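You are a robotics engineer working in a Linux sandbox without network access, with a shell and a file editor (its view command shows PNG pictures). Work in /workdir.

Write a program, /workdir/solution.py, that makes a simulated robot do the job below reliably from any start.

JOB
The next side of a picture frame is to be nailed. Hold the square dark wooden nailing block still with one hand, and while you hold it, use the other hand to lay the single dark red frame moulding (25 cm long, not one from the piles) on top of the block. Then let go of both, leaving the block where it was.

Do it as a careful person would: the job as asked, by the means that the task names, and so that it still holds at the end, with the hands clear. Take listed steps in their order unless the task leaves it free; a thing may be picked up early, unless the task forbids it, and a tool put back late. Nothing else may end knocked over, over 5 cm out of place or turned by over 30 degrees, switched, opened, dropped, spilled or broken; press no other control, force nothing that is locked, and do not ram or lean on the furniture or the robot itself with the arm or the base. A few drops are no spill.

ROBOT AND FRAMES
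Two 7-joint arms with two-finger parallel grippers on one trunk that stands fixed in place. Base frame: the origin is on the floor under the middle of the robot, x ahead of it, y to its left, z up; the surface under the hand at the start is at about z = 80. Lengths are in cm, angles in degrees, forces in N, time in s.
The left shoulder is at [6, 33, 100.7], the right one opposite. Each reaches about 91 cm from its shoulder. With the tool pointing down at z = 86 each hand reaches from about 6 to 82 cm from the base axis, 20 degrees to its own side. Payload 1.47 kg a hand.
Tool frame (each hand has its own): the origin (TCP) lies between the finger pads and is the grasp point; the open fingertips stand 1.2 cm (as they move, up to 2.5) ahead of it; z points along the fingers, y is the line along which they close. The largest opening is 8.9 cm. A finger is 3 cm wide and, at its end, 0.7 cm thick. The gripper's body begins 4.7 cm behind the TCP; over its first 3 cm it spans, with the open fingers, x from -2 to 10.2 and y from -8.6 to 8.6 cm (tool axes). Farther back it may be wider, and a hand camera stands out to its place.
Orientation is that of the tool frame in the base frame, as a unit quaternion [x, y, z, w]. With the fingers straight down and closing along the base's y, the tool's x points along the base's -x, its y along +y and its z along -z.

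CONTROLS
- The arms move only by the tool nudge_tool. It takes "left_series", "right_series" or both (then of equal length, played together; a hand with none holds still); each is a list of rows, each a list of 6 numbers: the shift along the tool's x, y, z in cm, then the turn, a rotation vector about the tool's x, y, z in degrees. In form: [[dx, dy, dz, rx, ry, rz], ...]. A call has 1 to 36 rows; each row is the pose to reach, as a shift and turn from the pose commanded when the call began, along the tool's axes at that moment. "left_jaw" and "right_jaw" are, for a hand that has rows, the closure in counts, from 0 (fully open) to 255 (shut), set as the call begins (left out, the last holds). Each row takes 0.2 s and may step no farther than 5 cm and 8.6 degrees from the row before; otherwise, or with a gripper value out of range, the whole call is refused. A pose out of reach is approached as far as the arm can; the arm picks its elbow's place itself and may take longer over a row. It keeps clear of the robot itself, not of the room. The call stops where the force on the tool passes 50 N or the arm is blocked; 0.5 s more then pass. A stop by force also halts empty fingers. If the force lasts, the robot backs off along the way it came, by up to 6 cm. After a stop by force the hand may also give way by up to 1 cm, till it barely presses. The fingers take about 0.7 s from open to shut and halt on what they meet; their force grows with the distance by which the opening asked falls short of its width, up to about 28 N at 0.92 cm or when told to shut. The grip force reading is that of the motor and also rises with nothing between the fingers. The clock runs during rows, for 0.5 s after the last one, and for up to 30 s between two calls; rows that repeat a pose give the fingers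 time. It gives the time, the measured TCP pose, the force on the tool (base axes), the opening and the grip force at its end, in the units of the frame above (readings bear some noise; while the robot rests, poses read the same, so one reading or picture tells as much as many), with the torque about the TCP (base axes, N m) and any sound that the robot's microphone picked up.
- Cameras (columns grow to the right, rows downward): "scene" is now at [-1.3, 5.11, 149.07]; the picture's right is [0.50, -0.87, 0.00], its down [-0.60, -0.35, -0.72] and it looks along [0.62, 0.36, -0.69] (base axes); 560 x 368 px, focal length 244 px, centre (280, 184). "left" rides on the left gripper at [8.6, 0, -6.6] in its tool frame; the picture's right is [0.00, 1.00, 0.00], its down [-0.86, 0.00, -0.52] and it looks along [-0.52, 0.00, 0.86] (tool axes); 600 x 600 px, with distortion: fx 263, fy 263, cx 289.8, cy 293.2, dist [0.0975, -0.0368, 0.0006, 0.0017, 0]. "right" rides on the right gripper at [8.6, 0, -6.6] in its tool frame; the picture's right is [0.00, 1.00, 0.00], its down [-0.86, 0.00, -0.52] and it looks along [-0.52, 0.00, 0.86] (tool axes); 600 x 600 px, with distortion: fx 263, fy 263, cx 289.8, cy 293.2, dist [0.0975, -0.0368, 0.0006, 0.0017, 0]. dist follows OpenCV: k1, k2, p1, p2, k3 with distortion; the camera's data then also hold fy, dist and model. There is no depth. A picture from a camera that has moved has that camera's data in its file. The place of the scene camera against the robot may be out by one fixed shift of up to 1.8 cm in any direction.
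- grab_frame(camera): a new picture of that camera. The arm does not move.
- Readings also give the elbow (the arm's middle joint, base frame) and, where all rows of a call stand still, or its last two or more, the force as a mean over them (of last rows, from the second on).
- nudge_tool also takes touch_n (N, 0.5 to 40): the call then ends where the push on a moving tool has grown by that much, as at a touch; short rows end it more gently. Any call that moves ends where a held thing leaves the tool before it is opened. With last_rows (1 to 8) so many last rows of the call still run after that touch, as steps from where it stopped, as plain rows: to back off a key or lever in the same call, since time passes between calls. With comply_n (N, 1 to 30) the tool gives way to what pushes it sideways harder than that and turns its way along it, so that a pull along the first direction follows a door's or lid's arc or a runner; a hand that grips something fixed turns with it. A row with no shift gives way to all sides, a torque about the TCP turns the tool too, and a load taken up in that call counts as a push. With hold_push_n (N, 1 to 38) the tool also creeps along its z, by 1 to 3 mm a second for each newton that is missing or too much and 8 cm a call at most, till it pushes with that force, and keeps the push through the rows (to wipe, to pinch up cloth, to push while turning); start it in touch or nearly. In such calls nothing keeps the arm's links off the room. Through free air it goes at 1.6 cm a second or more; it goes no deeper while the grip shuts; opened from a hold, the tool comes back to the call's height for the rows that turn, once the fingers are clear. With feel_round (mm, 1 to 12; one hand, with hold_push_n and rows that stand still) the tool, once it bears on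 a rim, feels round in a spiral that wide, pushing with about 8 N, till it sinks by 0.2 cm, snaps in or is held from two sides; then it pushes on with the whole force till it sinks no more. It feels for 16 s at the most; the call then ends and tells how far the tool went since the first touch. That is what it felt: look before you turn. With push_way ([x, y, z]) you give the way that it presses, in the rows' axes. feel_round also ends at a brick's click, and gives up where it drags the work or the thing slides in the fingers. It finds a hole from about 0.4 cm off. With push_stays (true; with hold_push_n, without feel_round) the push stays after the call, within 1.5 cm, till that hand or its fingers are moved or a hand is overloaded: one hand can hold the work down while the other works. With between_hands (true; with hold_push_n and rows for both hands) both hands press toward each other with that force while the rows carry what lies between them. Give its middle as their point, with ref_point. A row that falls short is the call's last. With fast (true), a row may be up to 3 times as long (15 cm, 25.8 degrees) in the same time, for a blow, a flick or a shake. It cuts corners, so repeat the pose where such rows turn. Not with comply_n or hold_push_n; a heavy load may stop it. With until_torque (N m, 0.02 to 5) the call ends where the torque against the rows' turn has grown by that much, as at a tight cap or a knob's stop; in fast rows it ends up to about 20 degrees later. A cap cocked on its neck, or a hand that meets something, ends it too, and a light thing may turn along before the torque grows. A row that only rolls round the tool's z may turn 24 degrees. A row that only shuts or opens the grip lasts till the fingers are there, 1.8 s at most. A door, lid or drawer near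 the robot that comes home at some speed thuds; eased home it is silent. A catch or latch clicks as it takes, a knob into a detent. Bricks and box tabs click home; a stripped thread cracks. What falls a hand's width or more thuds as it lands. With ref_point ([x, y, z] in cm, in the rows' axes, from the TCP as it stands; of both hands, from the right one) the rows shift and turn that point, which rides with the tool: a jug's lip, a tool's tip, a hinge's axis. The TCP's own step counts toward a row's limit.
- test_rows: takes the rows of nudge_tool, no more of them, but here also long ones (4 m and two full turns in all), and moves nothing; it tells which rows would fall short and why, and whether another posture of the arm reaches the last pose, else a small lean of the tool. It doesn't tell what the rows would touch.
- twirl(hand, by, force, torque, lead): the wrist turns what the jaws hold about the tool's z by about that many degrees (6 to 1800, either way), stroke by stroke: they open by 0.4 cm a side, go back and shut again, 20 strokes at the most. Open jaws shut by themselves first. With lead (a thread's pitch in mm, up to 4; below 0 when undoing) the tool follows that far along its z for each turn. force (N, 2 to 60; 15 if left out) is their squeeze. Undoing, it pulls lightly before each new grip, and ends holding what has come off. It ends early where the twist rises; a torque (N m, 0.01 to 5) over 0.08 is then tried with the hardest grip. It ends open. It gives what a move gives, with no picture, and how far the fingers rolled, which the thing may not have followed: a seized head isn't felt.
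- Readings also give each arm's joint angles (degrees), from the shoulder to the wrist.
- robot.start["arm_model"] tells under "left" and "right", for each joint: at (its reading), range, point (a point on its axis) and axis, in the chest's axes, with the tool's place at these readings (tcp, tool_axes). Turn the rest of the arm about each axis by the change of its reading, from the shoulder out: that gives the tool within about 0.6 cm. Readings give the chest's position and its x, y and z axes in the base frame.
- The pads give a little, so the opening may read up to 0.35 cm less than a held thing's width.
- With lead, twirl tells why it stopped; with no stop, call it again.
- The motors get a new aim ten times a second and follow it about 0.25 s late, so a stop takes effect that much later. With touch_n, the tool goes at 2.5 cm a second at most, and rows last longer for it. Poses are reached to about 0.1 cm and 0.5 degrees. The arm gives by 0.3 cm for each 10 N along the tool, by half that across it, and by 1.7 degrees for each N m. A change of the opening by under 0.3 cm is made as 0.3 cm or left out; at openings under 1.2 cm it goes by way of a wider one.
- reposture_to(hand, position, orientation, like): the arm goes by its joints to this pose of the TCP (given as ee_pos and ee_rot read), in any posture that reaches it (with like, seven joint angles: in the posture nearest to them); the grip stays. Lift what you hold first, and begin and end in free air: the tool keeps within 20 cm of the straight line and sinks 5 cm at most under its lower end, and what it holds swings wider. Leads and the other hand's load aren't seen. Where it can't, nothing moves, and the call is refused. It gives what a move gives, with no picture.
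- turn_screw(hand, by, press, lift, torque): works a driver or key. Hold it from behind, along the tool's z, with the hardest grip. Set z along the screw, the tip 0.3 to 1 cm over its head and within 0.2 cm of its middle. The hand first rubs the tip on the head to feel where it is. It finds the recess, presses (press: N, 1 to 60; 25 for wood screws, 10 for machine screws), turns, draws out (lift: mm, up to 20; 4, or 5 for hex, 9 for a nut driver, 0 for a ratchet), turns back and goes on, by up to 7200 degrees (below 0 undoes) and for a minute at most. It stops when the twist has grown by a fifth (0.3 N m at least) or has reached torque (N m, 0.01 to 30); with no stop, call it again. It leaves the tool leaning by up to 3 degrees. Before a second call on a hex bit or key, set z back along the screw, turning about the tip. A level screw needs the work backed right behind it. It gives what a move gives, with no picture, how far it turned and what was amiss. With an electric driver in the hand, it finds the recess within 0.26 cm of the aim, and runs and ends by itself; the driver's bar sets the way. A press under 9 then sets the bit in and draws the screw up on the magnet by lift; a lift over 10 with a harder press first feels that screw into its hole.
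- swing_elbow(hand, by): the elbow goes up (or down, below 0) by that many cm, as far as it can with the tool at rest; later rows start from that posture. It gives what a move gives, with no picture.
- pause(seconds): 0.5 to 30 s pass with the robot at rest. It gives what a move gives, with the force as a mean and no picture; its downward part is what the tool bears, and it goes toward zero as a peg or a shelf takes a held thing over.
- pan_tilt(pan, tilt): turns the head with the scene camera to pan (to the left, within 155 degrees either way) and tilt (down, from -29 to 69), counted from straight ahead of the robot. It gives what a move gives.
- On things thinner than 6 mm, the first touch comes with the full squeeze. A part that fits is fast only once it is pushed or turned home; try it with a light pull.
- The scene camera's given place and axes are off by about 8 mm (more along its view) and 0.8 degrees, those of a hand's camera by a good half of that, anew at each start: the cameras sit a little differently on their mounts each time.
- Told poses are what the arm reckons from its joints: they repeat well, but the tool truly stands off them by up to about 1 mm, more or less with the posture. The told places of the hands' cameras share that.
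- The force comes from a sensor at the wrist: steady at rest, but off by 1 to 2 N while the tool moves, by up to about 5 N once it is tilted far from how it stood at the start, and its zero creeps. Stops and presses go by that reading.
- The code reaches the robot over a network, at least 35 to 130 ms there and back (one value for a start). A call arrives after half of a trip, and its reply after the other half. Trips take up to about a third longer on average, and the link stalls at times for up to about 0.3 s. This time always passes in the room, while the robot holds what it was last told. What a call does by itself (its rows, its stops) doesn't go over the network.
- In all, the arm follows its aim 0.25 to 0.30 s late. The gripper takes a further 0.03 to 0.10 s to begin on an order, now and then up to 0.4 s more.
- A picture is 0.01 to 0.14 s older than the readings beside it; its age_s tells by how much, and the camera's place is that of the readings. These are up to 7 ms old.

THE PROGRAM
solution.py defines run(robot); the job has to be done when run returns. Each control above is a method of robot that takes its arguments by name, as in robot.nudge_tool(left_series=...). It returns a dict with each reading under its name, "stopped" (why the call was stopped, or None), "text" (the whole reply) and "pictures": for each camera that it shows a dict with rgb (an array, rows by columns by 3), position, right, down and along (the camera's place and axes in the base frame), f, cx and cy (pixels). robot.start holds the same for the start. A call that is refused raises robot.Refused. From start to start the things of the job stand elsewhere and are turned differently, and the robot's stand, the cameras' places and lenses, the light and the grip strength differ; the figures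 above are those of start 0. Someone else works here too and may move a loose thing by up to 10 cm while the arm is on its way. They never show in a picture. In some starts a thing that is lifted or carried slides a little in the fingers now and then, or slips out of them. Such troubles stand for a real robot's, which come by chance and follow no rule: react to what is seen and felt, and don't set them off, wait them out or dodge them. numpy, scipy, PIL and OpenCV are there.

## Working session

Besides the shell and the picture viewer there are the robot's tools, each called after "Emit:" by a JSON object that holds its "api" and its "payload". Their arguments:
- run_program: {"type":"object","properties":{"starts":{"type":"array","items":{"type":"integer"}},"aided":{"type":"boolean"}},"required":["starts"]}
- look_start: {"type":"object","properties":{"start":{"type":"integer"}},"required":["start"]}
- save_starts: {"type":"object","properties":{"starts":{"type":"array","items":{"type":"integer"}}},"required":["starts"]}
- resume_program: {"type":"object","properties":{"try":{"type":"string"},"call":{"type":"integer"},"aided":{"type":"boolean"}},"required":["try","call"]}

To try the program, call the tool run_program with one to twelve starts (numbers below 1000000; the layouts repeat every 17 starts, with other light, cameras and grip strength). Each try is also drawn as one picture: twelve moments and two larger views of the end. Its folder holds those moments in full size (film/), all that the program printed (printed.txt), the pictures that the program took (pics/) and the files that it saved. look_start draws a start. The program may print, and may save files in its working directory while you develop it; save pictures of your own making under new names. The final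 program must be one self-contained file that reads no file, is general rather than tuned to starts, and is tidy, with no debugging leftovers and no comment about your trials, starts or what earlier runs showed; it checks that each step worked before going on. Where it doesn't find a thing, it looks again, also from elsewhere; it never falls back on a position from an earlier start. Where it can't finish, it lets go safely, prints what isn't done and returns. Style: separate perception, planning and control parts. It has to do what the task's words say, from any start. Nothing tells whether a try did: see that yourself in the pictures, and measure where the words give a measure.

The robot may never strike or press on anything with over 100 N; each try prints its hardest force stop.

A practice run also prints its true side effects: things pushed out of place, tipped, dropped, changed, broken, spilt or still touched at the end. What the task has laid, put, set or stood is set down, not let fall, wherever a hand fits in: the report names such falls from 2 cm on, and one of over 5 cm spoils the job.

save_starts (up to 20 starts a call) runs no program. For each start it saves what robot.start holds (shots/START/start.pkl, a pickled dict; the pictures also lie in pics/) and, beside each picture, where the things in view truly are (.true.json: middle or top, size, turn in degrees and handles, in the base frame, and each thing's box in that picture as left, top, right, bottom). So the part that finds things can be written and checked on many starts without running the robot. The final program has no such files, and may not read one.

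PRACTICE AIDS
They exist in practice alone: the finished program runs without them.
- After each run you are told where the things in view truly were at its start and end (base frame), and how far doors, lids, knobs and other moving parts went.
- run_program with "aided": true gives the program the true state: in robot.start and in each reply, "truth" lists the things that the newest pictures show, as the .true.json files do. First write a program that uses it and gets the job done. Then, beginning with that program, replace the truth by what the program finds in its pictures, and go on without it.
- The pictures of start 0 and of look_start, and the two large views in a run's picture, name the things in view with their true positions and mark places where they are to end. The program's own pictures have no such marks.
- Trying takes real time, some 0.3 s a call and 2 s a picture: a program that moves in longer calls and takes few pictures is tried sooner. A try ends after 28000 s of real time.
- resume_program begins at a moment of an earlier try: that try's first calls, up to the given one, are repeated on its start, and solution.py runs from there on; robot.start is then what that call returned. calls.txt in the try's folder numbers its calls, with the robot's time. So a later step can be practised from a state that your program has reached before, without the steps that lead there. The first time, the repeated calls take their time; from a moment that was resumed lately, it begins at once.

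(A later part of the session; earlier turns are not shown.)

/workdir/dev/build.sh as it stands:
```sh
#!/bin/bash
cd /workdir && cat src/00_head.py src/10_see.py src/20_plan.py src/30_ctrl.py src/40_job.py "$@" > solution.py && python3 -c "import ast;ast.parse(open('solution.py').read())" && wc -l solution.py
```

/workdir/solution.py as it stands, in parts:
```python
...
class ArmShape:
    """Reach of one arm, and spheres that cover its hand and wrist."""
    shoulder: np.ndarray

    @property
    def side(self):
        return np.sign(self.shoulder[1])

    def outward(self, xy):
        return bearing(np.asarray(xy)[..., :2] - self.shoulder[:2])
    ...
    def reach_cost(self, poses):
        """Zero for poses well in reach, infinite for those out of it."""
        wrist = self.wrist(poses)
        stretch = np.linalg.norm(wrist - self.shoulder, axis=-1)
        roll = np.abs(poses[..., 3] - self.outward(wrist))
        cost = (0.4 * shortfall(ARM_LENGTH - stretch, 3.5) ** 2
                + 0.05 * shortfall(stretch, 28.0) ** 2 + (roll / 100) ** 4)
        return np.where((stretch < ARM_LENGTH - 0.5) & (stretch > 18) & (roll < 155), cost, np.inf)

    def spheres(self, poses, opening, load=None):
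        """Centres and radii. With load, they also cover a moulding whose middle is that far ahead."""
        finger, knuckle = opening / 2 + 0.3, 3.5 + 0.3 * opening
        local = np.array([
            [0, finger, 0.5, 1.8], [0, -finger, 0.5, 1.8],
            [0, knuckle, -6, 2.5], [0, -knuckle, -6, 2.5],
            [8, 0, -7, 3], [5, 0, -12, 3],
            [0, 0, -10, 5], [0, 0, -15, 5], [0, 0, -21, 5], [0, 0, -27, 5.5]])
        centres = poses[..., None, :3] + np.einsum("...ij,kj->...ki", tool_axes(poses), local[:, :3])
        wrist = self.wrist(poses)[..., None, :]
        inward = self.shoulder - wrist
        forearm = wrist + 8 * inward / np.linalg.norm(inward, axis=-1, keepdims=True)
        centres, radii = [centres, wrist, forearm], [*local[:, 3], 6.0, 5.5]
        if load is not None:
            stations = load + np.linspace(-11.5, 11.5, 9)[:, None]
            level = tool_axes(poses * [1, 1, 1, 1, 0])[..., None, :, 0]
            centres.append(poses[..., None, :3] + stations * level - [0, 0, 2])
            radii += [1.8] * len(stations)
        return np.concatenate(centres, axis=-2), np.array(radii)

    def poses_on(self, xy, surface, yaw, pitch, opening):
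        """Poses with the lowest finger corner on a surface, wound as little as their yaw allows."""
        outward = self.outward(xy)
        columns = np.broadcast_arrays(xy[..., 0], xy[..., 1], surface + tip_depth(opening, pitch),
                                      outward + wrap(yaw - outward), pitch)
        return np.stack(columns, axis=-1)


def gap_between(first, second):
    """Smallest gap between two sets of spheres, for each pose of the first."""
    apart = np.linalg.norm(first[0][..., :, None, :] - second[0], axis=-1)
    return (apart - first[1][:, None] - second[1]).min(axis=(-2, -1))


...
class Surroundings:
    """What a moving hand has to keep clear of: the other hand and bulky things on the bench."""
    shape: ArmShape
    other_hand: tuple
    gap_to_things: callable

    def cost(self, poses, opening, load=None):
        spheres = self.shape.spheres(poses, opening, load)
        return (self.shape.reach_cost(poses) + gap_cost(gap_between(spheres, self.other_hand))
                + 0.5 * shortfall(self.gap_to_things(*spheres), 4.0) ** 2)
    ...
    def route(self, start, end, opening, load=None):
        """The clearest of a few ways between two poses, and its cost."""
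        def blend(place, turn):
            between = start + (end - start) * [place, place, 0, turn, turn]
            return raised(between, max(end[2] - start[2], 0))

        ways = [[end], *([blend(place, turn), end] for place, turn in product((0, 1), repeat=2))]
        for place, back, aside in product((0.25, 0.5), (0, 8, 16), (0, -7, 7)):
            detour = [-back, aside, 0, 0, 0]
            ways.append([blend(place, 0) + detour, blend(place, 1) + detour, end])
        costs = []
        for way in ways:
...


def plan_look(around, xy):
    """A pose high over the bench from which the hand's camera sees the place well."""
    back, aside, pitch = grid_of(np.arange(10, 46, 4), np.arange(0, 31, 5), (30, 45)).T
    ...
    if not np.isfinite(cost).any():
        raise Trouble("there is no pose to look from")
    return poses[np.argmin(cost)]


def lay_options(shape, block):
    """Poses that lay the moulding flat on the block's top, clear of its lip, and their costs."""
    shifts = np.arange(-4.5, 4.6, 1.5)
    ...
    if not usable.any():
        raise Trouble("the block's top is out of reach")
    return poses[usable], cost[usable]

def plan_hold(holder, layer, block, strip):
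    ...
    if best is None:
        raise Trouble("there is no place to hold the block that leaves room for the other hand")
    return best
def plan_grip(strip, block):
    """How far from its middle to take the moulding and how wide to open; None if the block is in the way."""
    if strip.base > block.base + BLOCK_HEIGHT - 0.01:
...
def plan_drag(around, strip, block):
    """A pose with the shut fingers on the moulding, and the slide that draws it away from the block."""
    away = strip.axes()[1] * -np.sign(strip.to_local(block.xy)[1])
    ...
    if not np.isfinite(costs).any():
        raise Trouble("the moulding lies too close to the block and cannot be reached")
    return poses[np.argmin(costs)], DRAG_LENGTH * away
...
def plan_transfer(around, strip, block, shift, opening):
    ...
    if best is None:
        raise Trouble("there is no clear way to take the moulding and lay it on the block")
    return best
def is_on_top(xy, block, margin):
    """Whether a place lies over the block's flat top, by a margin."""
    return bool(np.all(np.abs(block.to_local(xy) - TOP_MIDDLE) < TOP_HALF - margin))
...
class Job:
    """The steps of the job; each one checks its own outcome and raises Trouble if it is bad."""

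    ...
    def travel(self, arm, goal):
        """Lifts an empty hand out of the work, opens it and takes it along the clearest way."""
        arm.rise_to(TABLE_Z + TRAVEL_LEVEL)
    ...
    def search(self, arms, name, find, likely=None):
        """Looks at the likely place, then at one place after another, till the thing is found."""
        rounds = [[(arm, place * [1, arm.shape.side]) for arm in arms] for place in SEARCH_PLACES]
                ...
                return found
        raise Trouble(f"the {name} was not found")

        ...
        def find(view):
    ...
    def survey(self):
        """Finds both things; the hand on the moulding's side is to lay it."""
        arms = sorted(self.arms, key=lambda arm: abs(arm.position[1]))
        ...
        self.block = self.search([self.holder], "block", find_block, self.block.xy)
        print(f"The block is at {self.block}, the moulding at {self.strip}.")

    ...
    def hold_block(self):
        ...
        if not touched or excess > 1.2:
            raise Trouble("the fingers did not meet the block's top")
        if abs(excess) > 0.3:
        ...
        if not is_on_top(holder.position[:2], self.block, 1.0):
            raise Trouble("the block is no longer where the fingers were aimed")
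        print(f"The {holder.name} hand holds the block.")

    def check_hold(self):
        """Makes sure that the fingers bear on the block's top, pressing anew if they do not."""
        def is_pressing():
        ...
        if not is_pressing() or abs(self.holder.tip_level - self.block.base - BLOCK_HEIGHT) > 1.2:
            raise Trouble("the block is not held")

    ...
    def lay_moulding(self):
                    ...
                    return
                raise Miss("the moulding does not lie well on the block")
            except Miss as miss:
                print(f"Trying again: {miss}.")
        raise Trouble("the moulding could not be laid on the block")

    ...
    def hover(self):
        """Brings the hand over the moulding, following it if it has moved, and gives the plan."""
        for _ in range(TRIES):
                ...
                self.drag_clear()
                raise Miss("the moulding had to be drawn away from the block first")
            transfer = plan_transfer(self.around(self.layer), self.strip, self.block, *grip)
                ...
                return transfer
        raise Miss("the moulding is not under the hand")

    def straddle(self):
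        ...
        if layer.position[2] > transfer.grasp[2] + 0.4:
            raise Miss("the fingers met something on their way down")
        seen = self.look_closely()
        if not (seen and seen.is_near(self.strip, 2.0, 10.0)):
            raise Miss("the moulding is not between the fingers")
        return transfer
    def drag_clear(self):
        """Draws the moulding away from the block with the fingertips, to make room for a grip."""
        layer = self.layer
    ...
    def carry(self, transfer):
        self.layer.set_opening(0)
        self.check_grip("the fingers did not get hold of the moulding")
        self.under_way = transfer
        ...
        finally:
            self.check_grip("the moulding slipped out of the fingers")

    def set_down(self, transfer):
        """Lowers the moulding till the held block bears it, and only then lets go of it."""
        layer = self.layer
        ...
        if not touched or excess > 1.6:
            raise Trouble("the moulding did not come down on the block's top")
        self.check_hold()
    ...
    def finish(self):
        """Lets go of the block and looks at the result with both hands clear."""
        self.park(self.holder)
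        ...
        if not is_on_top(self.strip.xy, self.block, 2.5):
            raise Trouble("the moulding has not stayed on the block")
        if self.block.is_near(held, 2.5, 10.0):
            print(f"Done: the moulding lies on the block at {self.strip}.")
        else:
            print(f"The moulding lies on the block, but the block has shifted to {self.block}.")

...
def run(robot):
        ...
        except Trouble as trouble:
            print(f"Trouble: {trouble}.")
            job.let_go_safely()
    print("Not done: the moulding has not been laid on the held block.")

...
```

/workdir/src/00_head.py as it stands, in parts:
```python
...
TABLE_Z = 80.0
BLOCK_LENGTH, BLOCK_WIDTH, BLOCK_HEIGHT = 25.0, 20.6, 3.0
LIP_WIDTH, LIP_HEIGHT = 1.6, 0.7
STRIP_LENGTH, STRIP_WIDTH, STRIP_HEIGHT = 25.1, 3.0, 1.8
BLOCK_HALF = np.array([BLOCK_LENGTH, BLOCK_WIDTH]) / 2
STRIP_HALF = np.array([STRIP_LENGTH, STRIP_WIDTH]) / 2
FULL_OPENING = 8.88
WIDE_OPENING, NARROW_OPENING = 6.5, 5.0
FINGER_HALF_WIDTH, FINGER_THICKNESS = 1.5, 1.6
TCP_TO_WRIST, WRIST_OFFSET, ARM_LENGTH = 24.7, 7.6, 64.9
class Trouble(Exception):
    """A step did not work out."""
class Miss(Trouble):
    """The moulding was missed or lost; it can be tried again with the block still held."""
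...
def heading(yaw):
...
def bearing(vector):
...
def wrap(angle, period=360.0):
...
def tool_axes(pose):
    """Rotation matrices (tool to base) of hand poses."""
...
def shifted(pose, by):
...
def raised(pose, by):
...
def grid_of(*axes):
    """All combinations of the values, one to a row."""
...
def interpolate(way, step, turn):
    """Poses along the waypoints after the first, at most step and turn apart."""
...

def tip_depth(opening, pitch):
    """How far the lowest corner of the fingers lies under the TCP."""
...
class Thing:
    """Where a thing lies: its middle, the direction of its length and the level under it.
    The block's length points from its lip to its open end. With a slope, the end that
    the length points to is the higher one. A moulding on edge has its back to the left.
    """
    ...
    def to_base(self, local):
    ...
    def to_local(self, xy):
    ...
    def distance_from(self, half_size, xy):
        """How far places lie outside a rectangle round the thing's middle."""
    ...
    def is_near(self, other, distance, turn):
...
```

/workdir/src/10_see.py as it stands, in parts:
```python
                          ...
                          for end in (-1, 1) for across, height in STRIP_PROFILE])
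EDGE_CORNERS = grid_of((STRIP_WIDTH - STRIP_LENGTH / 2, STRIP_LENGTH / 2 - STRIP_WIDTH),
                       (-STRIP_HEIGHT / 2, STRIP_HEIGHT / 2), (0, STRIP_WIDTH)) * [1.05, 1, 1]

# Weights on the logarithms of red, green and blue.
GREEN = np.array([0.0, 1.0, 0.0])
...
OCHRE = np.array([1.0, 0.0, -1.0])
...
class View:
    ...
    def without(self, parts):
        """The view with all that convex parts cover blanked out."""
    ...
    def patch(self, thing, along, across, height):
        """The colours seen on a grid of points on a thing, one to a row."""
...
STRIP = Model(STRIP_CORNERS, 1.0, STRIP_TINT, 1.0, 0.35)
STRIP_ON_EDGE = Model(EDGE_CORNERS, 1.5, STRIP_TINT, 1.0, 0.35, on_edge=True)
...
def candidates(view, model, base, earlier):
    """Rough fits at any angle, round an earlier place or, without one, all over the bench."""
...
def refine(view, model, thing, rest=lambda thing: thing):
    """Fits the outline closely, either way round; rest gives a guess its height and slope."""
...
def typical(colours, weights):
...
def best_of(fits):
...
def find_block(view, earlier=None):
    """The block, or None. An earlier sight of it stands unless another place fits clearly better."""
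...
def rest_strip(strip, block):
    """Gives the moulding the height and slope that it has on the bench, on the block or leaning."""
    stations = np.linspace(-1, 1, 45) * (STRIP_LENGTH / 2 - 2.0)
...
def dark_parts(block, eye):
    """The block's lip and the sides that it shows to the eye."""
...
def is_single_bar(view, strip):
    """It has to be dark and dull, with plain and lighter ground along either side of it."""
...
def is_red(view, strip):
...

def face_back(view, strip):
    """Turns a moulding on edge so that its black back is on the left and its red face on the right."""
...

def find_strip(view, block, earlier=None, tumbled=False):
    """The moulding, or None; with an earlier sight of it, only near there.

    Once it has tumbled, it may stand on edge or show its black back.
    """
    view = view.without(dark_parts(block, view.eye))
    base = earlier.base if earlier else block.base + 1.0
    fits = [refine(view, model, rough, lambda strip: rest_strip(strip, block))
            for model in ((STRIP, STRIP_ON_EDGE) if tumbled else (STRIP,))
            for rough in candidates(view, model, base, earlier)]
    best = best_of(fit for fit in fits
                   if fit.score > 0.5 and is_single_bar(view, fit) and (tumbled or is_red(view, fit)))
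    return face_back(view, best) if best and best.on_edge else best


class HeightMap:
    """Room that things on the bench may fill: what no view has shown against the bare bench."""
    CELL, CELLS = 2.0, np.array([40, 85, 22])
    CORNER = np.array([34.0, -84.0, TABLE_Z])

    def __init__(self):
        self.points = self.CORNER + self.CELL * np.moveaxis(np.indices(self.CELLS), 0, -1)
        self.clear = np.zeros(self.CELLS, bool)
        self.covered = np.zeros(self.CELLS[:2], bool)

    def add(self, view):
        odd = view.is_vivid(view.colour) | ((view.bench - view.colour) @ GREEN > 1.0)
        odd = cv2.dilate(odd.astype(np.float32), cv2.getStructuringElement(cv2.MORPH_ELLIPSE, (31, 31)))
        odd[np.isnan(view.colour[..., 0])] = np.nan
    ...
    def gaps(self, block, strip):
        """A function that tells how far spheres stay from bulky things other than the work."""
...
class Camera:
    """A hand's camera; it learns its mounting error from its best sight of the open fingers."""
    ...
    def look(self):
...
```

```bash
cd /workdir; python3 - <<'E'
p='src/00_head.py'; s=open(p).read()
s=s.replace(" A moulding on edge has its back to the left.","")
s=s.replace('''def tip_depth(''','''def level_shift(xy, by):
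    return 0


def tip_depth(''') if False else s
open(p,'w').write(s)

p='src/10_see.py'; s=open(p).read()
s=s.replace("EDGE_CORNERS = grid_of((STRIP_WIDTH - STRIP_LENGTH / 2, STRIP_LENGTH / 2 - STRIP_WIDTH),\n                       (-STRIP_HEIGHT / 2, STRIP_HEIGHT / 2), (0, STRIP_WIDTH)) * [1.05, 1, 1]\n",
"# On edge the moulding shows its grey mitres; only the part between them is dark.\nEDGE_CORNERS = grid_of((-10.0, 10.0), (-STRIP_HEIGHT / 2, STRIP_HEIGHT / 2), (0, STRIP_WIDTH))\n")
a=s.index('def face_back'); b=s.index('class HeightMap')
s=s[:a]+'''def find_strip(view, block, earlier=None, tumbled=False):
    """The moulding, or None; with an earlier sight of it, only near there.

    Once it has tumbled, it may stand on edge or show its black back.
    """
    view = view.without(dark_parts(block, view.eye))
    base = earlier.base if earlier else block.base + 1.0

    def best_fit(model):
        fits = [refine(view, model, rough, lambda strip: rest_strip(strip, block))
                for rough in candidates(view, model, base, earlier)]
        return best_of(fit for fit in fits
                       if fit.score > 0.5 and is_single_bar(view, fit) and (tumbled or is_red(view, fit)))

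    flat, on_edge = best_fit(STRIP), best_fit(STRIP_ON_EDGE) if tumbled else None
    return on_edge if on_edge and (flat is None or on_edge.score > flat.score + 0.05) else flat


def back_side(view, strip):
    """On which side (1 left, -1 right) a moulding on edge has its black back and not its red face."""
    across = np.linspace(-1.5, 1.5, 31)
    bands = [view.patch(strip, np.linspace(-9, 9, 37), (offset,), STRIP_WIDTH - 0.3) for offset in across]
    light, warmth = (np.array([typical(band, weights) for band in bands]) for weights in (GREEN, OCHRE))
    dark = light < (np.fmin.reduce(light) + np.fmax.reduce(light)) / 2
    return -1 if dark.sum() > 2 and np.cov(across[dark], warmth[dark])[0, 1] > 0 else 1


'''+s[b:]
open(p,'w').write(s)
E
cat > src/20_plan.py <<'E'

# ----------------------------------------------------------------------------- planning

PITCH_COSTS = {30: 0.0, 40: 0.5, 50: 1.5, 15: 2.0, 0: 3.0}
TIP_CLEARANCE = 0.25
HOLD_INSET = 3.0
HOVER = 10.0
CARRY_LIFT = 1.8
LOOK_HEIGHT = 29.0
DRAG_LENGTH = 5.0
EDGE_GRIP_RISE, TIPPING_LEAN = 1.05, 45.0
CHOICES = 6
TOP_MIDDLE = np.array([LIP_WIDTH / 2, 0.0])
TOP_HALF = BLOCK_HALF - TOP_MIDDLE


def shortfall(value, wanted):
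    return np.maximum(wanted - value, 0.0)


def pitch_cost(pitches):
    return np.array([PITCH_COSTS[pitch] for pitch in pitches])


def cheapest(options):
    """The few best of (cost, choice) pairs, in order, without the impossible ones."""
    return sorted((option for option in options if np.isfinite(option[0])), key=lambda option: option[0])[:CHOICES]


@dataclass(frozen=True)
class ArmShape:
    """Reach of one arm, and spheres that cover its hand and wrist."""
    shoulder: np.ndarray

    @property
    def side(self):
        return np.sign(self.shoulder[1])

    def outward(self, xy):
        return bearing(np.asarray(xy)[..., :2] - self.shoulder[:2])

    def wrist(self, poses):
        along = tool_axes(poses)[..., 2]
        neck = poses[..., :3] - TCP_TO_WRIST * along
        across = self.shoulder - neck
        across -= along * np.sum(across * along, axis=-1, keepdims=True)
        return neck + WRIST_OFFSET * across / np.linalg.norm(across, axis=-1, keepdims=True)

    def reach_cost(self, poses):
        """Zero for poses well in reach, infinite for those out of it."""
        wrist = self.wrist(poses)
        stretch = np.linalg.norm(wrist - self.shoulder, axis=-1)
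        roll = np.abs(poses[..., 3] - self.outward(wrist))
        cost = (0.4 * shortfall(ARM_LENGTH - stretch, 3.5) ** 2
                + 0.05 * shortfall(stretch, 28.0) ** 2 + (roll / 100) ** 4)
        return np.where((stretch < ARM_LENGTH - 0.5) & (stretch > 18) & (roll < 155), cost, np.inf)

    def spheres(self, poses, opening, load=None):
        """Centres and radii. With load, they also cover a moulding whose middle is that far ahead."""
        finger, knuckle = opening / 2 + 0.3, 3.5 + 0.3 * opening
        local = np.array([
            [0, finger, 0.5, 1.8], [0, -finger, 0.5, 1.8],
            [0, knuckle, -6, 2.5], [0, -knuckle, -6, 2.5],
            [8, 0, -7, 3], [5, 0, -12, 3],
            [0, 0, -10, 5], [0, 0, -15, 5], [0, 0, -21, 5], [0, 0, -27, 5.5]])
        centres = poses[..., None, :3] + np.einsum("...ij,kj->...ki", tool_axes(poses), local[:, :3])
        wrist = self.wrist(poses)[..., None, :]
        inward = self.shoulder - wrist
        forearm = wrist + 8 * inward / np.linalg.norm(inward, axis=-1, keepdims=True)
        centres, radii = [centres, wrist, forearm], [*local[:, 3], 6.0, 5.5]
        if load is not None:
            stations = load + np.linspace(-11.5, 11.5, 9)[:, None]
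            level = tool_axes(poses * [1, 1, 1, 1, 0, 0])[..., None, :, 0]
            centres.append(poses[..., None, :3] + stations * level - [0, 0, 2])
            radii += [1.8] * len(stations)
        return np.concatenate(centres, axis=-2), np.array(radii)

    def poses_on(self, xy, surface, yaw, pitch, opening):
        """Poses with the lowest finger corner on a surface, wound as little as their yaw allows."""
        outward = self.outward(xy)
        columns = np.broadcast_arrays(xy[..., 0], xy[..., 1], surface + tip_depth(opening, pitch),
                                      outward + wrap(yaw - outward), pitch, 0.0)
        return np.stack(columns, axis=-1)


def gap_between(first, second):
    """Smallest gap between two sets of spheres, for each pose of the first."""
    apart = np.linalg.norm(first[0][..., :, None, :] - second[0], axis=-1)
    return (apart - first[1][:, None] - second[1]).min(axis=(-2, -1))


def gap_cost(gap):
    return np.where(gap > 0.5, 0.5 * shortfall(gap, 5.0) ** 2, np.inf)


@dataclass(frozen=True)
class Surroundings:
    """What a moving hand has to keep clear of: the other hand and bulky things on the bench."""
    shape: ArmShape
    other_hand: tuple
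    gap_to_things: callable

    def cost(self, poses, opening, load=None):
        spheres = self.shape.spheres(poses, opening, load)
        return (self.shape.reach_cost(poses) + gap_cost(gap_between(spheres, self.other_hand))
                + 0.5 * shortfall(self.gap_to_things(*spheres), 4.0) ** 2)

    def descent_cost(self, pose, opening):
        return self.cost(interpolate([raised(pose, HOVER + 2.5), pose], 2.5, 10.0), opening).max()

    def route(self, start, end, opening, load=None):
        """The clearest of a few ways between two poses, and its cost."""
        def blend(place, turn):
            between = start + (end - start) * [place, place, 0, turn, turn, turn]
            return raised(between, max(end[2] - start[2], 0))

        ways = [[end], *([blend(place, turn), end] for place, turn in product((0, 1), repeat=2))]
        for place, back, aside in product((0.25, 0.5), (0, 8, 16), (0, -7, 7)):
            ways.append([*(shifted(blend(place, turn), (-back, aside, 0)) for turn in (0, 1)), end])
        costs = []
        for way in ways:
            poses = interpolate([start, *way], 3.0, 10.0)
            cost = self.cost(poses, opening, load)
            costs.append(cost.max() + 0.01 * cost.sum() + 0.03 * len(poses))
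        return ways[int(np.argmin(costs))], min(costs)


def plan_look(around, xy):
    """A pose high over the bench from which the hand's camera sees the place well."""
    back, aside, pitch = grid_of(np.arange(10, 46, 4), np.arange(0, 31, 5), (30, 45)).T
    poses = np.column_stack(np.broadcast_arrays(
        np.maximum(xy[0] - back, 36.0), xy[1] + around.shape.side * aside, TABLE_Z + LOOK_HEIGHT, 0, pitch, 0))
    cost = ((back - 14) / 8) ** 2 + (aside / 8) ** 2 + (pitch - 30) / 10 + around.cost(poses, FULL_OPENING + 4)
    if not np.isfinite(cost).any():
        raise Trouble("there is no pose to look from")
    return poses[np.argmin(cost)]


def lay_options(shape, block):
    """Poses that lay the moulding flat on the block's top, clear of its lip, and their costs."""
    shifts = np.arange(-4.5, 4.6, 1.5)
    grid = grid_of(shifts, shifts, np.arange(0, 360, 10), PITCH_COSTS)
    shift, turn, pitch = grid[:, :2], grid[:, 2], grid[:, 3]
    extent = np.abs(heading(turn)) * STRIP_HALF[0] + np.abs(heading(turn + 90)) * STRIP_HALF[1]
    lip_gap = TOP_HALF[0] + shift[:, 0] - extent[:, 0]
    overhang = np.maximum(np.abs(shift) + extent - TOP_HALF, 0).max(axis=1)
    poses = shape.poses_on(block.to_base(TOP_MIDDLE + shift), block.base + BLOCK_HEIGHT + TIP_CLEARANCE,
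                           block.yaw + turn, pitch, STRIP_WIDTH)
    cost = (0.15 * np.sum(shift ** 2, axis=1) + 0.5 * overhang ** 2 + shortfall(lip_gap, 2.0) ** 2
            + pitch_cost(pitch) + shape.reach_cost(raised(poses, CARRY_LIFT)))
    usable = np.isfinite(cost) & (lip_gap > 0.8)
    if not usable.any():
        raise Trouble("the block's top is out of reach")
    return poses[usable], cost[usable]


def plan_holds(holder, layer, block, strip):
    """Poses that press on the block, those that leave the other hand the most room first."""
    lays, lay_cost = lay_options(layer, block)
    good = np.argsort(lay_cost)[:250]
    laying, lay_cost = layer.spheres(lays[good], WIDE_OPENING, load=0.0), lay_cost[good]
    turns, pitches = grid_of((0, 180), PITCH_COSTS).T
    grasps = layer.poses_on(strip.xy, strip.base, strip.yaw + turns, pitches, STRIP_WIDTH)
    taking, take_cost = layer.spheres(grasps, FULL_OPENING), layer.reach_cost(grasps) + pitch_cost(pitches)
    options = []
    for spot, turn, pitch in product(grid_of((-1, 0, 1), (-1, 0, 1)), (0, -25, 25), (30, 40, 50)):
        xy = block.to_base(TOP_MIDDLE + spot * (TOP_HALF - HOLD_INSET))
        if strip.distance_from(STRIP_HALF, xy) > 4.0:
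            pose = holder.poses_on(xy, block.base + BLOCK_HEIGHT, holder.outward(xy) + turn, pitch, 0)
            holding = holder.spheres(pose, 0)
            gap = gap_between(laying, holding)
            options.append((holder.reach_cost(np.array([pose, raised(pose, HOVER)])).max()
                            + abs(turn) / 50 + (pitch - 30) / 30
                            + np.min(lay_cost + gap_cost(gap) - 0.1 * np.minimum(gap, 8))
                            + np.min(take_cost + gap_cost(gap_between(taking, holding))), pose))
    return [pose for _, pose in cheapest(options)]


@dataclass(frozen=True)
class Grip:
    """A hold on the moulding, whose middle is load ahead of the fingers.

    The hand comes down with the given opening. The moulding is level at level_pitch, and
    one that stands on edge tips onto its back when it is let go at the given lean.
    """
    pose: np.ndarray
    opening: float
    load: float
    level_pitch: float
    lean: float = 0.0


def finger_room(strip, block):
    """How far from its middle to take the moulding and how wide to open; None if the block is in the way."""
    if strip.base > block.base + BLOCK_HEIGHT - 0.01:
        return 0.0, WIDE_OPENING
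    for shift, opening in product((0, -2, 2, -4, 4, -6, 6), (WIDE_OPENING, NARROW_OPENING)):
        outside = opening / 2 + FINGER_THICKNESS
        fingers = strip.to_base(grid_of(shift + np.linspace(-2.6, 2.6, 5), (-outside, outside)))
        if block.distance_from(BLOCK_HALF, fingers).min() > 0.4:
            return shift, opening
    return None


def grip_options(shape, strip, block, shift, opening):
    underside = strip.place(np.array([[shift, 0.0, 0.0]]))[0]
    tips = max(underside[2] - 0.4, block.base + TIP_CLEARANCE) if strip.slope else underside[2] + TIP_CLEARANCE
    return [Grip(shape.poses_on(underside[:2], tips, strip.yaw + turn, pitch + sense * strip.slope, STRIP_WIDTH),
                 opening, -sense * shift, pitch)
            for pitch, (turn, sense) in product(PITCH_COSTS, ((0, 1), (180, -1)))]


def tipping_grip(grip, side):
    """A higher grip on a moulding on edge, which leaves room to lean it towards its back."""
    return replace(grip, pose=raised(grip.pose, EDGE_GRIP_RISE), lean=side * TIPPING_LEAN)


def plan_drag(around, strip, block):
    """A pose with the shut fingers on the moulding, and the slide that draws it away from the block."""
    away = strip.axes()[1] * -np.sign(strip.to_local(block.xy)[1])
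    turns, pitches = grid_of((0, 180), PITCH_COSTS).T
    top = strip.base + (STRIP_WIDTH if strip.on_edge else STRIP_HEIGHT)
    poses = around.shape.poses_on(strip.xy + 0.3 * away, top, strip.yaw + turns, pitches, 0)
    costs = pitch_cost(pitches) + [around.descent_cost(pose, 0) for pose in poses]
    if not np.isfinite(costs).any():
        raise Trouble("the moulding lies too close to the block and cannot be reached")
    return poses[np.argmin(costs)], DRAG_LENGTH * away


@dataclass(frozen=True)
class Transfer:
    """How the moulding gets onto the block: the grip, the waypoints and the laying pose."""
    grip: Grip
    carry: list
    lay: np.ndarray

    @property
    def way(self):
        return [self.grip.pose, *self.carry, self.lay]


def plan_transfers(around, block, grips):
    """Ways to lay the moulding level on the block with one of the grips, the best first."""
    centred, lay_cost = lay_options(around.shape, block)
    pairs = []
    for grip in grips:
        alike = centred[:, 4] == grip.level_pitch
        lays = centred[alike] + [0, 0, EDGE_GRIP_RISE if grip.lean else 0, 0, 0, grip.lean]
        lays[:, :2] -= grip.load * heading(lays[:, 3])
        costs = (lay_cost[alike] + around.cost(lays, WIDE_OPENING, grip.load)
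                 + np.abs(lays[:, 3] - grip.pose[3]) / 120 + around.descent_cost(grip.pose, FULL_OPENING))
        sectors = lays[:, 3] // 60
        for sector in np.unique(sectors):
            best = np.flatnonzero(sectors == sector)[np.argmin(costs[sectors == sector])]
            pairs.append((costs[best], (grip, lays[best])))
    options = []
    for cost, (grip, lay) in cheapest(pairs):
        above = raised(lay, CARRY_LIFT)
        lifted = np.array([*grip.pose[:2], above[2], grip.pose[3], grip.level_pitch, 0.0])
        way, way_cost = around.route(lifted, above, STRIP_WIDTH, grip.load)
        options.append((cost + way_cost, Transfer(grip, [lifted, *way], lay)))
    return [transfer for _, transfer in cheapest(options)]


def is_on_top(xy, block, margin):
    """Whether a place lies over the block's flat top, by a margin."""
    return bool(np.all(np.abs(block.to_local(xy) - TOP_MIDDLE) < TOP_HALF - margin))
E
cat > src/30_ctrl.py <<'E'

# ----------------------------------------------------------------------------- control

MAX_ROWS = 36
EASY_JOINTS = [0.0, -33.0, 10.0, 137.0, 0.0, 45.0, 5.0]


class Link:
    """The robot and its newest readings."""

    def __init__(self, robot):
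        self.robot, self.readings = robot, robot.start

    def act(self, control, **arguments):
        """Calls a control that moves the robot; tells why it was stopped, or None."""
        try:
            self.readings = control(**arguments)
        except self.robot.Refused as refusal:
            raise Trouble(f"a move was refused: {refusal}") from None
        return self.readings["stopped"]


class Arm:
    def __init__(self, link, name):
        self.link, self.robot, self.name = link, link.robot, name
        joint = link.robot.start["arm_model"][name]["point"][0]
        self.shape = ArmShape(np.add(link.readings["chest position"], joint))
        self.winding = self.shape.outward(self.position) + self.shape.side * self.read("joint angles")[6]

    def read(self, key):
        return np.array(self.link.readings[f"{self.name}_{key}"], float)

    def picture(self):
        return self.robot.grab_frame(camera=self.name)["pictures"][self.name]

    @property
    def position(self):
        return self.read("ee_pos")

    @property
    def opening(self):
        return float(self.read("gripper_width"))

    @property
    def axes(self):
        return Rotation.from_quat(self.read("ee_rot")).as_matrix()

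    @property
    def pose(self):
        """The measured pose, its yaw counted the way the wrist is wound."""
        axes = self.axes
        yaw, pitch, lean = np.degrees([np.arctan2(axes[0, 1], -axes[1, 1]), np.arctan2(axes[2, 0], -axes[2, 2]),
                                       np.arcsin(axes[2, 1])])
        return np.array([*self.position, self.winding + wrap(yaw - self.winding), pitch, lean])

    @property
    def tip_level(self):
        return self.position[2] - tip_depth(self.opening, self.pose[4])

    @property
    def upward_force(self):
        return self.read("wrist_force")[2]

    def spheres(self):
        return self.shape.spheres(self.pose, self.opening)

    def is_at(self, pose):
        error = self.pose - pose
        return np.linalg.norm(error[:3]) < 0.6 and np.linalg.norm(error[3:]) < 2.5

    def is_twisted(self):
        """Whether the shoulder or the wrist has flipped over, which brings joints near their stops."""
        joints = self.read("joint angles")
        return np.abs(joints[[0, 2, 4]]).max() > 100 or joints[5] < 0

    def rows_to(self, poses):
        axes = self.axes
        turns = Rotation.from_matrix(axes.T @ tool_axes(poses)).as_rotvec(degrees=True)
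        return np.hstack([(poses[:, :3] - self.position) @ axes, turns]).tolist()

    def can_follow(self, way):
        rows = self.rows_to(interpolate([self.pose, *way], 15.0, 45.0)[:MAX_ROWS])
        with suppress(self.robot.Refused):
            return "every row is in reach" in self.robot.test_rows(**{f"{self.name}_series": rows})["text"]
        return False

    def send(self, rows, opening=None, **options):
        if opening is not None:
            options[f"{self.name}_jaw"] = int(round(255 * (1 - opening / FULL_OPENING)))
        return self.link.act(self.robot.nudge_tool, **{f"{self.name}_series": rows}, **options)

    def follow(self, way, step, turn, **options):
        """Runs along the waypoints; tells why the arm stopped early, or None."""
        poses = interpolate([self.pose, *way], step, turn)
        for part in np.array_split(poses, -(-len(poses) // MAX_ROWS)):
            self.winding = (part[:, 3].min() + part[:, 3].max()) / 2
            stopped = self.send(self.rows_to(part), **options)
            if stopped:
                return stopped
        return None

    def move(self, *way, step=3.5, turn=7.0, exact=True, **options):
        """Goes through free air and checks that the hand was not stopped and, if exact, has arrived."""
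        stopped = self.follow(way, step, turn, **options)
        if not stopped and not self.is_at(way[-1]):
            stopped = self.follow(way[-1:], step, turn)
        if stopped or (exact and not self.is_at(way[-1])):
            raise Trouble(f"the {self.name} hand did not arrive: {stopped or 'it fell short'}")

    def untwist(self, pose):
        """Goes by the joints into the easy posture at a pose high over the bench."""
        self.link.act(self.robot.reposture_to, hand=self.name, position=pose[:3].tolist(),
                      orientation=Rotation.from_matrix(tool_axes(pose)).as_quat().tolist(), like=EASY_JOINTS)
        self.winding = pose[3]

    def rise_to(self, level):
        """Lifts the fingertips straight up to a level, as far as the arm reaches."""
        if self.tip_level < level - 0.2:
            self.follow([raised(self.pose, level - self.tip_level)], 1.0, 2.0)

    def draw_back(self, distance):
        self.follow([shifted(self.pose, -distance * self.axes[:, 2])], 0.6, 2.0)

    def lower(self, pose, force):
        """Goes slowly towards the pose; tells whether the move ended before it, as at a touch."""
        return self.follow([pose], 0.4, 2.0, touch_n=force) is not None

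    def set_opening(self, opening):
        self.send([[0.0] * 6] * 4, opening=opening)

    def press(self, force, slide=(0.0, 0.0), **options):
        """Presses straight down, sliding over the surface meanwhile if told to."""
        rows = np.outer(np.linspace(0, 1, 10), [*([*slide, 0.0] @ self.axes), 0, 0, 0])
        self.send(rows.tolist(), hold_push_n=force, push_way=(-self.axes[2]).tolist(), **options)

E
cat > src/40_job.py <<'E'

# ----------------------------------------------------------------------------- the job

ROUNDS, TRIES, LOOKS = 3, 12, 5
HOLD_FORCE, DRAG_FORCE = 12.0, 6.0
SQUEEZE = 0.5
TRAVEL_LEVEL = BLOCK_HEIGHT + STRIP_WIDTH + 1.0
SEARCH_PLACES = np.array([(62.0, 26.0), (82.0, 18.0), (50.0, 16.0), (64.0, 40.0)])


class Job:
    """The steps of the job; each one checks its own outcome and raises Trouble if it is bad."""

    def __init__(self, robot):
        link = Link(robot)
        self.arms = Arm(link, "left"), Arm(link, "right")
        self.partner = dict(zip(self.arms, self.arms[::-1]))
        self.cameras = {arm: Camera(arm, self.partner[arm]) for arm in self.arms}
        self.heights = HeightMap()
        self.holder = self.layer = None
        self.block = self.strip = None
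        self.tumbled = False
        self.doubted = None
        self.idle_force = self.grip_width = None
        self.under_way = None

    # Getting about and looking

    def around(self, arm):
        return Surroundings(arm.shape, self.partner[arm].spheres(), self.heights.gaps(self.block, self.strip))

    def way_to(self, arm, goal):
        return self.around(arm).route(arm.pose, goal, FULL_OPENING)[0]

    def travel(self, arm, goal, exact=True):
        """Lifts an empty hand out of the work, opens it and takes it along the clearest way."""
        arm.rise_to(TABLE_Z + TRAVEL_LEVEL)
        if not arm.is_at(goal) or arm.opening < FULL_OPENING - 0.2:
            arm.move(*self.way_to(arm, goal), exact=exact, opening=FULL_OPENING)

    def park(self, arm):
        pose = plan_look(self.around(arm), SEARCH_PLACES[0] * [1, arm.shape.side])
        self.travel(arm, pose, exact=False)
        if arm.is_twisted():
            with suppress(Trouble):
                arm.untwist(pose)

    def look_at(self, arm, xy):
        pose = plan_look(self.around(arm), xy)
        self.travel(arm, pose, exact=False)
        if arm.is_twisted():
            self.park(arm)
            self.travel(arm, pose, exact=False)
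        view = self.cameras[arm].look()
        self.heights.add(view)
        return view

    def search(self, arms, name, find, likely=None):
        """Looks at the likely place, then at one place after another, till the thing is found."""
        rounds = [[(arm, place * [1, arm.shape.side]) for arm in arms] for place in SEARCH_PLACES]
        if likely is not None:
            rounds.insert(0, [(arms[0], likely)])
        for looks in rounds:
            found = best_of([find(self.look_at(arm, place)) for arm, place in looks])
            if found:
                return found
        raise Trouble(f"the {name} was not found")

    def strip_nearby(self, view):
        return self.strip and find_strip(view, self.block, self.strip, self.tumbled)

    def strip_anywhere(self, view):
        return self.strip_nearby(view) or find_strip(view, self.block)

    def search_strip(self):
        self.strip = self.search([self.layer], "moulding", self.strip_anywhere, self.strip.xy)

    def survey(self):
        """Finds both things; the hand on the moulding's side is to lay it."""
        arms = sorted(self.arms, key=lambda arm: abs(arm.position[1]))
        self.block = self.search(arms, "block", find_block)
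        self.strip = self.search(arms, "moulding", self.strip_anywhere)
        if self.layer is None:
            self.layer = max(arms, key=lambda arm: arm.shape.side * (self.strip.xy[1] - self.block.xy[1]))
            self.holder = self.partner[self.layer]
        self.park(self.layer)
        self.block = self.search([self.holder], "block", find_block, self.block.xy)
        print(f"The block is at {self.block}, the moulding at {self.strip}.")

    # Holding the block

    def choose_hold(self):
        holder = self.holder
        poses = plan_holds(holder.shape, self.layer.shape, self.block, self.strip)
        if not poses:
            raise Trouble("there is no place to hold the block that leaves room for the other hand")
        return next((pose for pose in poses
                     if holder.can_follow([*self.way_to(holder, raised(pose, HOVER)), pose])), poses[0])

    def hold_block(self):
        holder, pose = self.holder, self.choose_hold()
        self.travel(holder, raised(pose, HOVER))
        holder.move(raised(pose, 2.5), opening=0)
        holder.set_opening(0)
        self.idle_force = holder.upward_force
        touched = holder.lower(raised(pose, -1.3), 3.0)
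        excess = holder.position[2] - pose[2]
        if not touched or excess > 1.2:
            raise Trouble("the fingers did not meet the block's top")
        if abs(excess) > 0.3:
            self.block = replace(self.block, base=self.block.base + excess)
        holder.press(HOLD_FORCE, push_stays=True)
        self.check_hold()
        view = self.look_at(self.layer, (2 * self.block.xy + self.strip.xy) / 3)
        self.block = find_block(view, self.block) or self.block
        if not is_on_top(holder.position[:2], self.block, 1.0):
            raise Trouble("the block is no longer where the fingers were aimed")
        print(f"The {holder.name} hand holds the block.")

    def check_hold(self):
        """Makes sure that the fingers bear on the block's top, pressing anew if they do not."""
        def is_pressing():
            return self.holder.upward_force - self.idle_force > HOLD_FORCE / 2

        if not is_pressing():
            self.holder.press(HOLD_FORCE, push_stays=True)
        if not is_pressing() or abs(self.holder.tip_level - self.block.base - BLOCK_HEIGHT) > 1.2:
            raise Trouble("the block is not held")

    # Laying the moulding

    def lay_moulding(self):
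        for _ in range(TRIES):
            try:
                self.check_hold()
                self.search_strip()
                transfer = self.take(self.straddle(self.hover()))
                self.carry(transfer)
                self.set_down(transfer)
                self.search_strip()
                if not is_on_top(self.strip.xy, self.block, 3.5):
                    raise Miss("the moulding does not lie well on the block")
                if transfer.grip.lean and self.strip.on_edge:
                    raise Miss("the moulding may still stand on edge")
                return
            except Miss as miss:
                print(f"Trying again: {miss}.")
        raise Trouble("the moulding could not be laid on the block")

    def look_closely(self):
        return self.strip_nearby(self.cameras[self.layer].look())

    def choose_transfer(self):
        layer, room = self.layer, finger_room(self.strip, self.block)
        if room is None:
            self.drag_clear()
            raise Miss("the moulding had to be drawn away from the block first")
        grips = grip_options(layer.shape, self.strip, self.block, *room)
        transfers = plan_transfers(self.around(layer), self.block, grips)
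        if not transfers:
            raise Trouble("there is no clear way to take the moulding and lay it on the block")
        return next((transfer for transfer in transfers if layer.can_follow(
            [*self.way_to(layer, raised(transfer.grip.pose, HOVER)), *transfer.way])), transfers[0])

    def hover(self):
        """Brings the hand over the moulding, following it if it has moved, and gives the plan."""
        for _ in range(LOOKS):
            transfer = self.choose_transfer()
            self.travel(self.layer, raised(transfer.grip.pose, HOVER))
            planned, seen = self.strip, self.look_closely()
            if seen is None:
                break
            self.strip = seen
            if seen.is_near(planned, 1.5, 3.0) and abs(planned.to_local(seen.xy)[1]) < 0.5:
                return transfer
        raise Miss("the moulding is not under the hand")

    def straddle(self, transfer):
        """Lowers the open fingers either side of the moulding and sees that it has not moved."""
        layer, grip = self.layer, transfer.grip
        layer.move(raised(grip.pose, 3.5), opening=grip.opening)
        layer.lower(grip.pose, 4.0)
        if layer.position[2] > grip.pose[2] + 0.4:
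            raise Miss("the fingers met something on their way down")
        if not (self.doubted and self.doubted.is_near(self.strip, 1.0, 5.0)):
            seen = self.look_closely()
            if not (seen and seen.is_near(self.strip, 2.5, 10.0)):
                self.doubted = self.strip
                raise Miss("the moulding is not between the fingers")
        return transfer

    def drag_clear(self):
        """Draws the moulding away from the block with the fingertips, to make room for a grip."""
        layer = self.layer
        pose, slide = plan_drag(self.around(layer), self.strip, self.block)
        self.travel(layer, raised(pose, HOVER))
        layer.move(raised(pose, 3.0), opening=0)
        layer.set_opening(0)
        if layer.lower(raised(pose, -1.8), 3.0):
            layer.press(DRAG_FORCE, slide)

    def shut_on_strip(self):
        """Shuts the fingers to feel the moulding's width, then eases the squeeze."""
        layer = self.layer
        layer.set_opening(0)
        self.grip_width = layer.opening
        if not STRIP_HEIGHT - 0.6 < self.grip_width < STRIP_WIDTH + 0.8:
            self.lose_strip("the fingers did not get hold of the moulding")
        layer.set_opening(self.grip_width - SQUEEZE)

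    def strip_in_hand(self, pose, load, base):
        return Thing(pose[:2] + load * heading(pose[3]), pose[3], base)

    def take(self, transfer):
        """Grips the moulding. If it is felt to stand on edge, the plan is changed to tip it over."""
        layer, grip = self.layer, transfer.grip
        self.shut_on_strip()
        if self.grip_width > (STRIP_WIDTH + STRIP_HEIGHT) / 2:
            return transfer
        side = back_side(self.cameras[layer].look(), self.strip_in_hand(layer.pose, grip.load, self.strip.base))
        transfers = plan_transfers(self.around(layer), self.block, [tipping_grip(grip, side)])
        tipping = next((option for option in transfers if layer.can_follow(option.way)), None)
        if tipping is None:
            print("The moulding stands on edge and cannot be tipped over from here.")
            return transfer
        print("The moulding stands on edge; it will be tipped onto its back.")
        layer.set_opening(self.grip_width + 1.0)
        layer.move(tipping.grip.pose, step=0.5)
        self.shut_on_strip()
        return tipping

    def lose_strip(self, failure):
        self.under_way, self.tumbled = None, True
        self.strip = replace(self.strip, xy=self.layer.position[:2])
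        self.layer.set_opening(max(self.layer.opening + 1.0, NARROW_OPENING))
        raise Miss(failure)

    def check_grip(self):
        if self.layer.opening < self.grip_width - SQUEEZE * 0.6:
            self.lose_strip("the moulding slipped out of the fingers")

    def carry(self, transfer):
        self.check_grip()
        self.under_way = transfer
        try:
            self.layer.move(transfer.carry[0], step=1.5, turn=4.0)
            self.layer.move(*transfer.carry[1:], step=2.0, turn=6.0)
        finally:
            self.check_grip()

    def set_down(self, transfer):
        """Lowers the moulding till the held block bears it, and only then lets go of it."""
        layer = self.layer
        self.check_hold()
        for force in (5.0, 10.0):
            touched = layer.lower(raised(transfer.lay, -1.6), force)
            self.check_grip()
            excess = layer.position[2] - transfer.lay[2]
            if excess < 0.8:
                break
        if not touched or excess > 1.6:
            raise Trouble("the moulding did not come down on the block's top")
        self.check_hold()
        self.release()
        self.strip = self.strip_in_hand(transfer.lay, transfer.grip.load, self.block.base + BLOCK_HEIGHT)

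    def release(self):
        """Opens the fingers, only a little if one of them is under the moulding, and draws them out."""
        layer = self.layer
        layer.set_opening(self.grip_width + (0.7 if abs(layer.pose[5]) > 10 else 2.0))
        self.under_way = None
        layer.draw_back(6.5)

    # Ending

    def finish(self):
        """Lets go of the block and looks at the result with both hands clear."""
        self.park(self.holder)
        held = self.block
        self.block = self.search([self.layer], "block", lambda view: find_block(view, held), held.xy)
        self.search_strip()
        if not is_on_top(self.strip.xy, self.block, 2.5):
            raise Trouble("the moulding has not stayed on the block")
        if self.block.is_near(held, 2.5, 10.0):
            print(f"Done: the moulding lies on the block at {self.strip}.")
        else:
            print(f"The moulding lies on the block, but the block has shifted to {self.block}.")

    def put_back(self):
        """Sets the carried moulding down, if possible where it came from."""
        layer, transfer = self.layer, self.under_way
        with suppress(Trouble):
            layer.move(raised(layer.pose, max(transfer.carry[0][2] - layer.position[2], 0)), step=1.5)
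            way, _ = self.around(layer).route(layer.pose, transfer.carry[0], STRIP_WIDTH, transfer.grip.load)
            layer.move(*way, step=2.0, turn=6.0)
        with suppress(Trouble):
            layer.lower(raised(layer.pose, self.block.base - layer.tip_level - 0.5), 5.0)
            self.strip = self.strip_in_hand(layer.pose, transfer.grip.load, self.block.base)
            self.release()
        self.under_way, self.tumbled = None, True

    def let_go_safely(self):
        """Empties the hands and lifts them clear, the one on the block last."""
        if self.under_way:
            self.put_back()
        for arm in sorted(self.arms, key=lambda arm: arm is self.holder):
            with suppress(Trouble):
                self.park(arm)


def run(robot):
    job = Job(robot)
    for _ in range(ROUNDS):
        try:
            job.survey()
            job.hold_block()
            job.lay_moulding()
            job.finish()
            return
        except Trouble as trouble:
            print(f"Trouble: {trouble}.")
            job.let_go_safely()
    print("Not done: the moulding has not been laid on the held block.")
E
cat > dev/logwrap.py <<'E'


import pickle, time
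_T={}; _n=[0]; _log=[None]
MN='twenty-five centimetre red frame moulding'
def LOG(*a):
    if _log[0] is None: _log[0]=open('log.txt','w',buffering=1)
    print(*a,file=_log[0])
def _upd(r):
    for t in r.get('truth',[]) or []:
        if 'centre' in t: _T[t['name']]=t
def _picture(self):
    import sys
    r=self.link.robot.grab_frame(camera=self.name); _upd(r); _n[0]+=1
    f=sys._getframe(); tag=[]
    while f:
        if f.f_code.co_name in ('survey','hold_block','search_strip','hover','straddle','take','finish','drag_clear'): tag.append(f.f_code.co_name.replace('_',''))
        f=f.f_back
    tag=tag[0] if tag else 'x'
    pickle.dump({'pic':r['pictures'][self.name],'cam':self.name,'truth':dict(_T),'read':{k:v for k,v in self.link.readings.items() if k not in('pictures','truth')}},open(f'v{_n[0]:02d}_{tag}.pkl','wb'))
    LOG('PIC',_n[0],tag,self.name,'t',self.link.readings['time'],self.pose.round(1).tolist(),'J',self.read('joint angles').round().astype(int).tolist(),*[(k[:7],t['centre'],t['yaw'],t['tilt']) for k,t in _T.items() if k[:7] in('nailing','twenty-')])
    return r['pictures'][self.name]
Arm.picture=_picture
def _wrapf(name,fmt,owner=None):
    g=getattr(owner,name) if owner else globals()[name]
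    def w(*a,**k):
        t=time.process_time(); r=g(*a,**k); LOG(' ',name,fmt(r,a),f'{time.process_time()-t:.2f}s'); return r
    if owner: setattr(owner,name,w)
    else: globals()[name]=w
_tf=lambda r,a:(r.grip.pose.round(1).tolist(),r.grip.opening,r.grip.load,np.round(r.carry,1).tolist(),r.lay.round(1).tolist())
_wrapf('find_block',lambda r,a:r and f'{r} s={r.score:.2f}'); _wrapf('find_strip',lambda r,a:r and f'{r} s={r.score:.2f} slope={r.slope:.0f} edge={r.on_edge}')
_wrapf('mounting_error',lambda r,a:(r[0].round(2),round(float(r[1]),2))); _wrapf('choose_hold',lambda r,a:r.round(1),Job)
_wrapf('choose_transfer',_tf,Job); _wrapf('back_side',lambda r,a:r); _wrapf('take',_tf,Job)
_wrapf('untwist',lambda r,a:(a[0].read('joint angles').round(),a[0].link.readings['time']),Arm)
def _cf(self,way):
    rows=self.rows_to(interpolate([self.pose,*way],15.0,45.0)[:MAX_ROWS])
    try: t=self.robot.test_rows(**{f"{self.name}_series":rows})['text']
    except self.robot.Refused as e: t='REFUSED '+str(e)
    if 'every row is in reach' in t: return True
    LOG('   CANNOT',np.round(way[-1]).tolist(),t[:400].replace('\n',' ')); return False
Arm.can_follow=_cf
_send=Arm.send
def _s(self,rows,opening=None,**o):
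    r=_send(self,rows,opening,**o); R=self.link.readings
    if r or o or (opening is not None and opening<8): LOG('   send',self.name,len(rows),opening and round(opening,2),{k:v for k,v in o.items() if k!='push_way'},'->',r,self.pose.round(2).tolist(),'w',self.opening,'F',R['left_wrist_force'],R['right_wrist_force'])
    if 'reach' in R['text']: LOG('   TEXT',[l for l in R['text'].split('\n') if 'reach' in l])
    return r
Arm.send=_s
_print=print
def print(*a,**k): LOG('PRINT',*a); _print(*a,**k)
E
dev/build.sh dev/logwrap.py
```

```text
1291 solution.py
```

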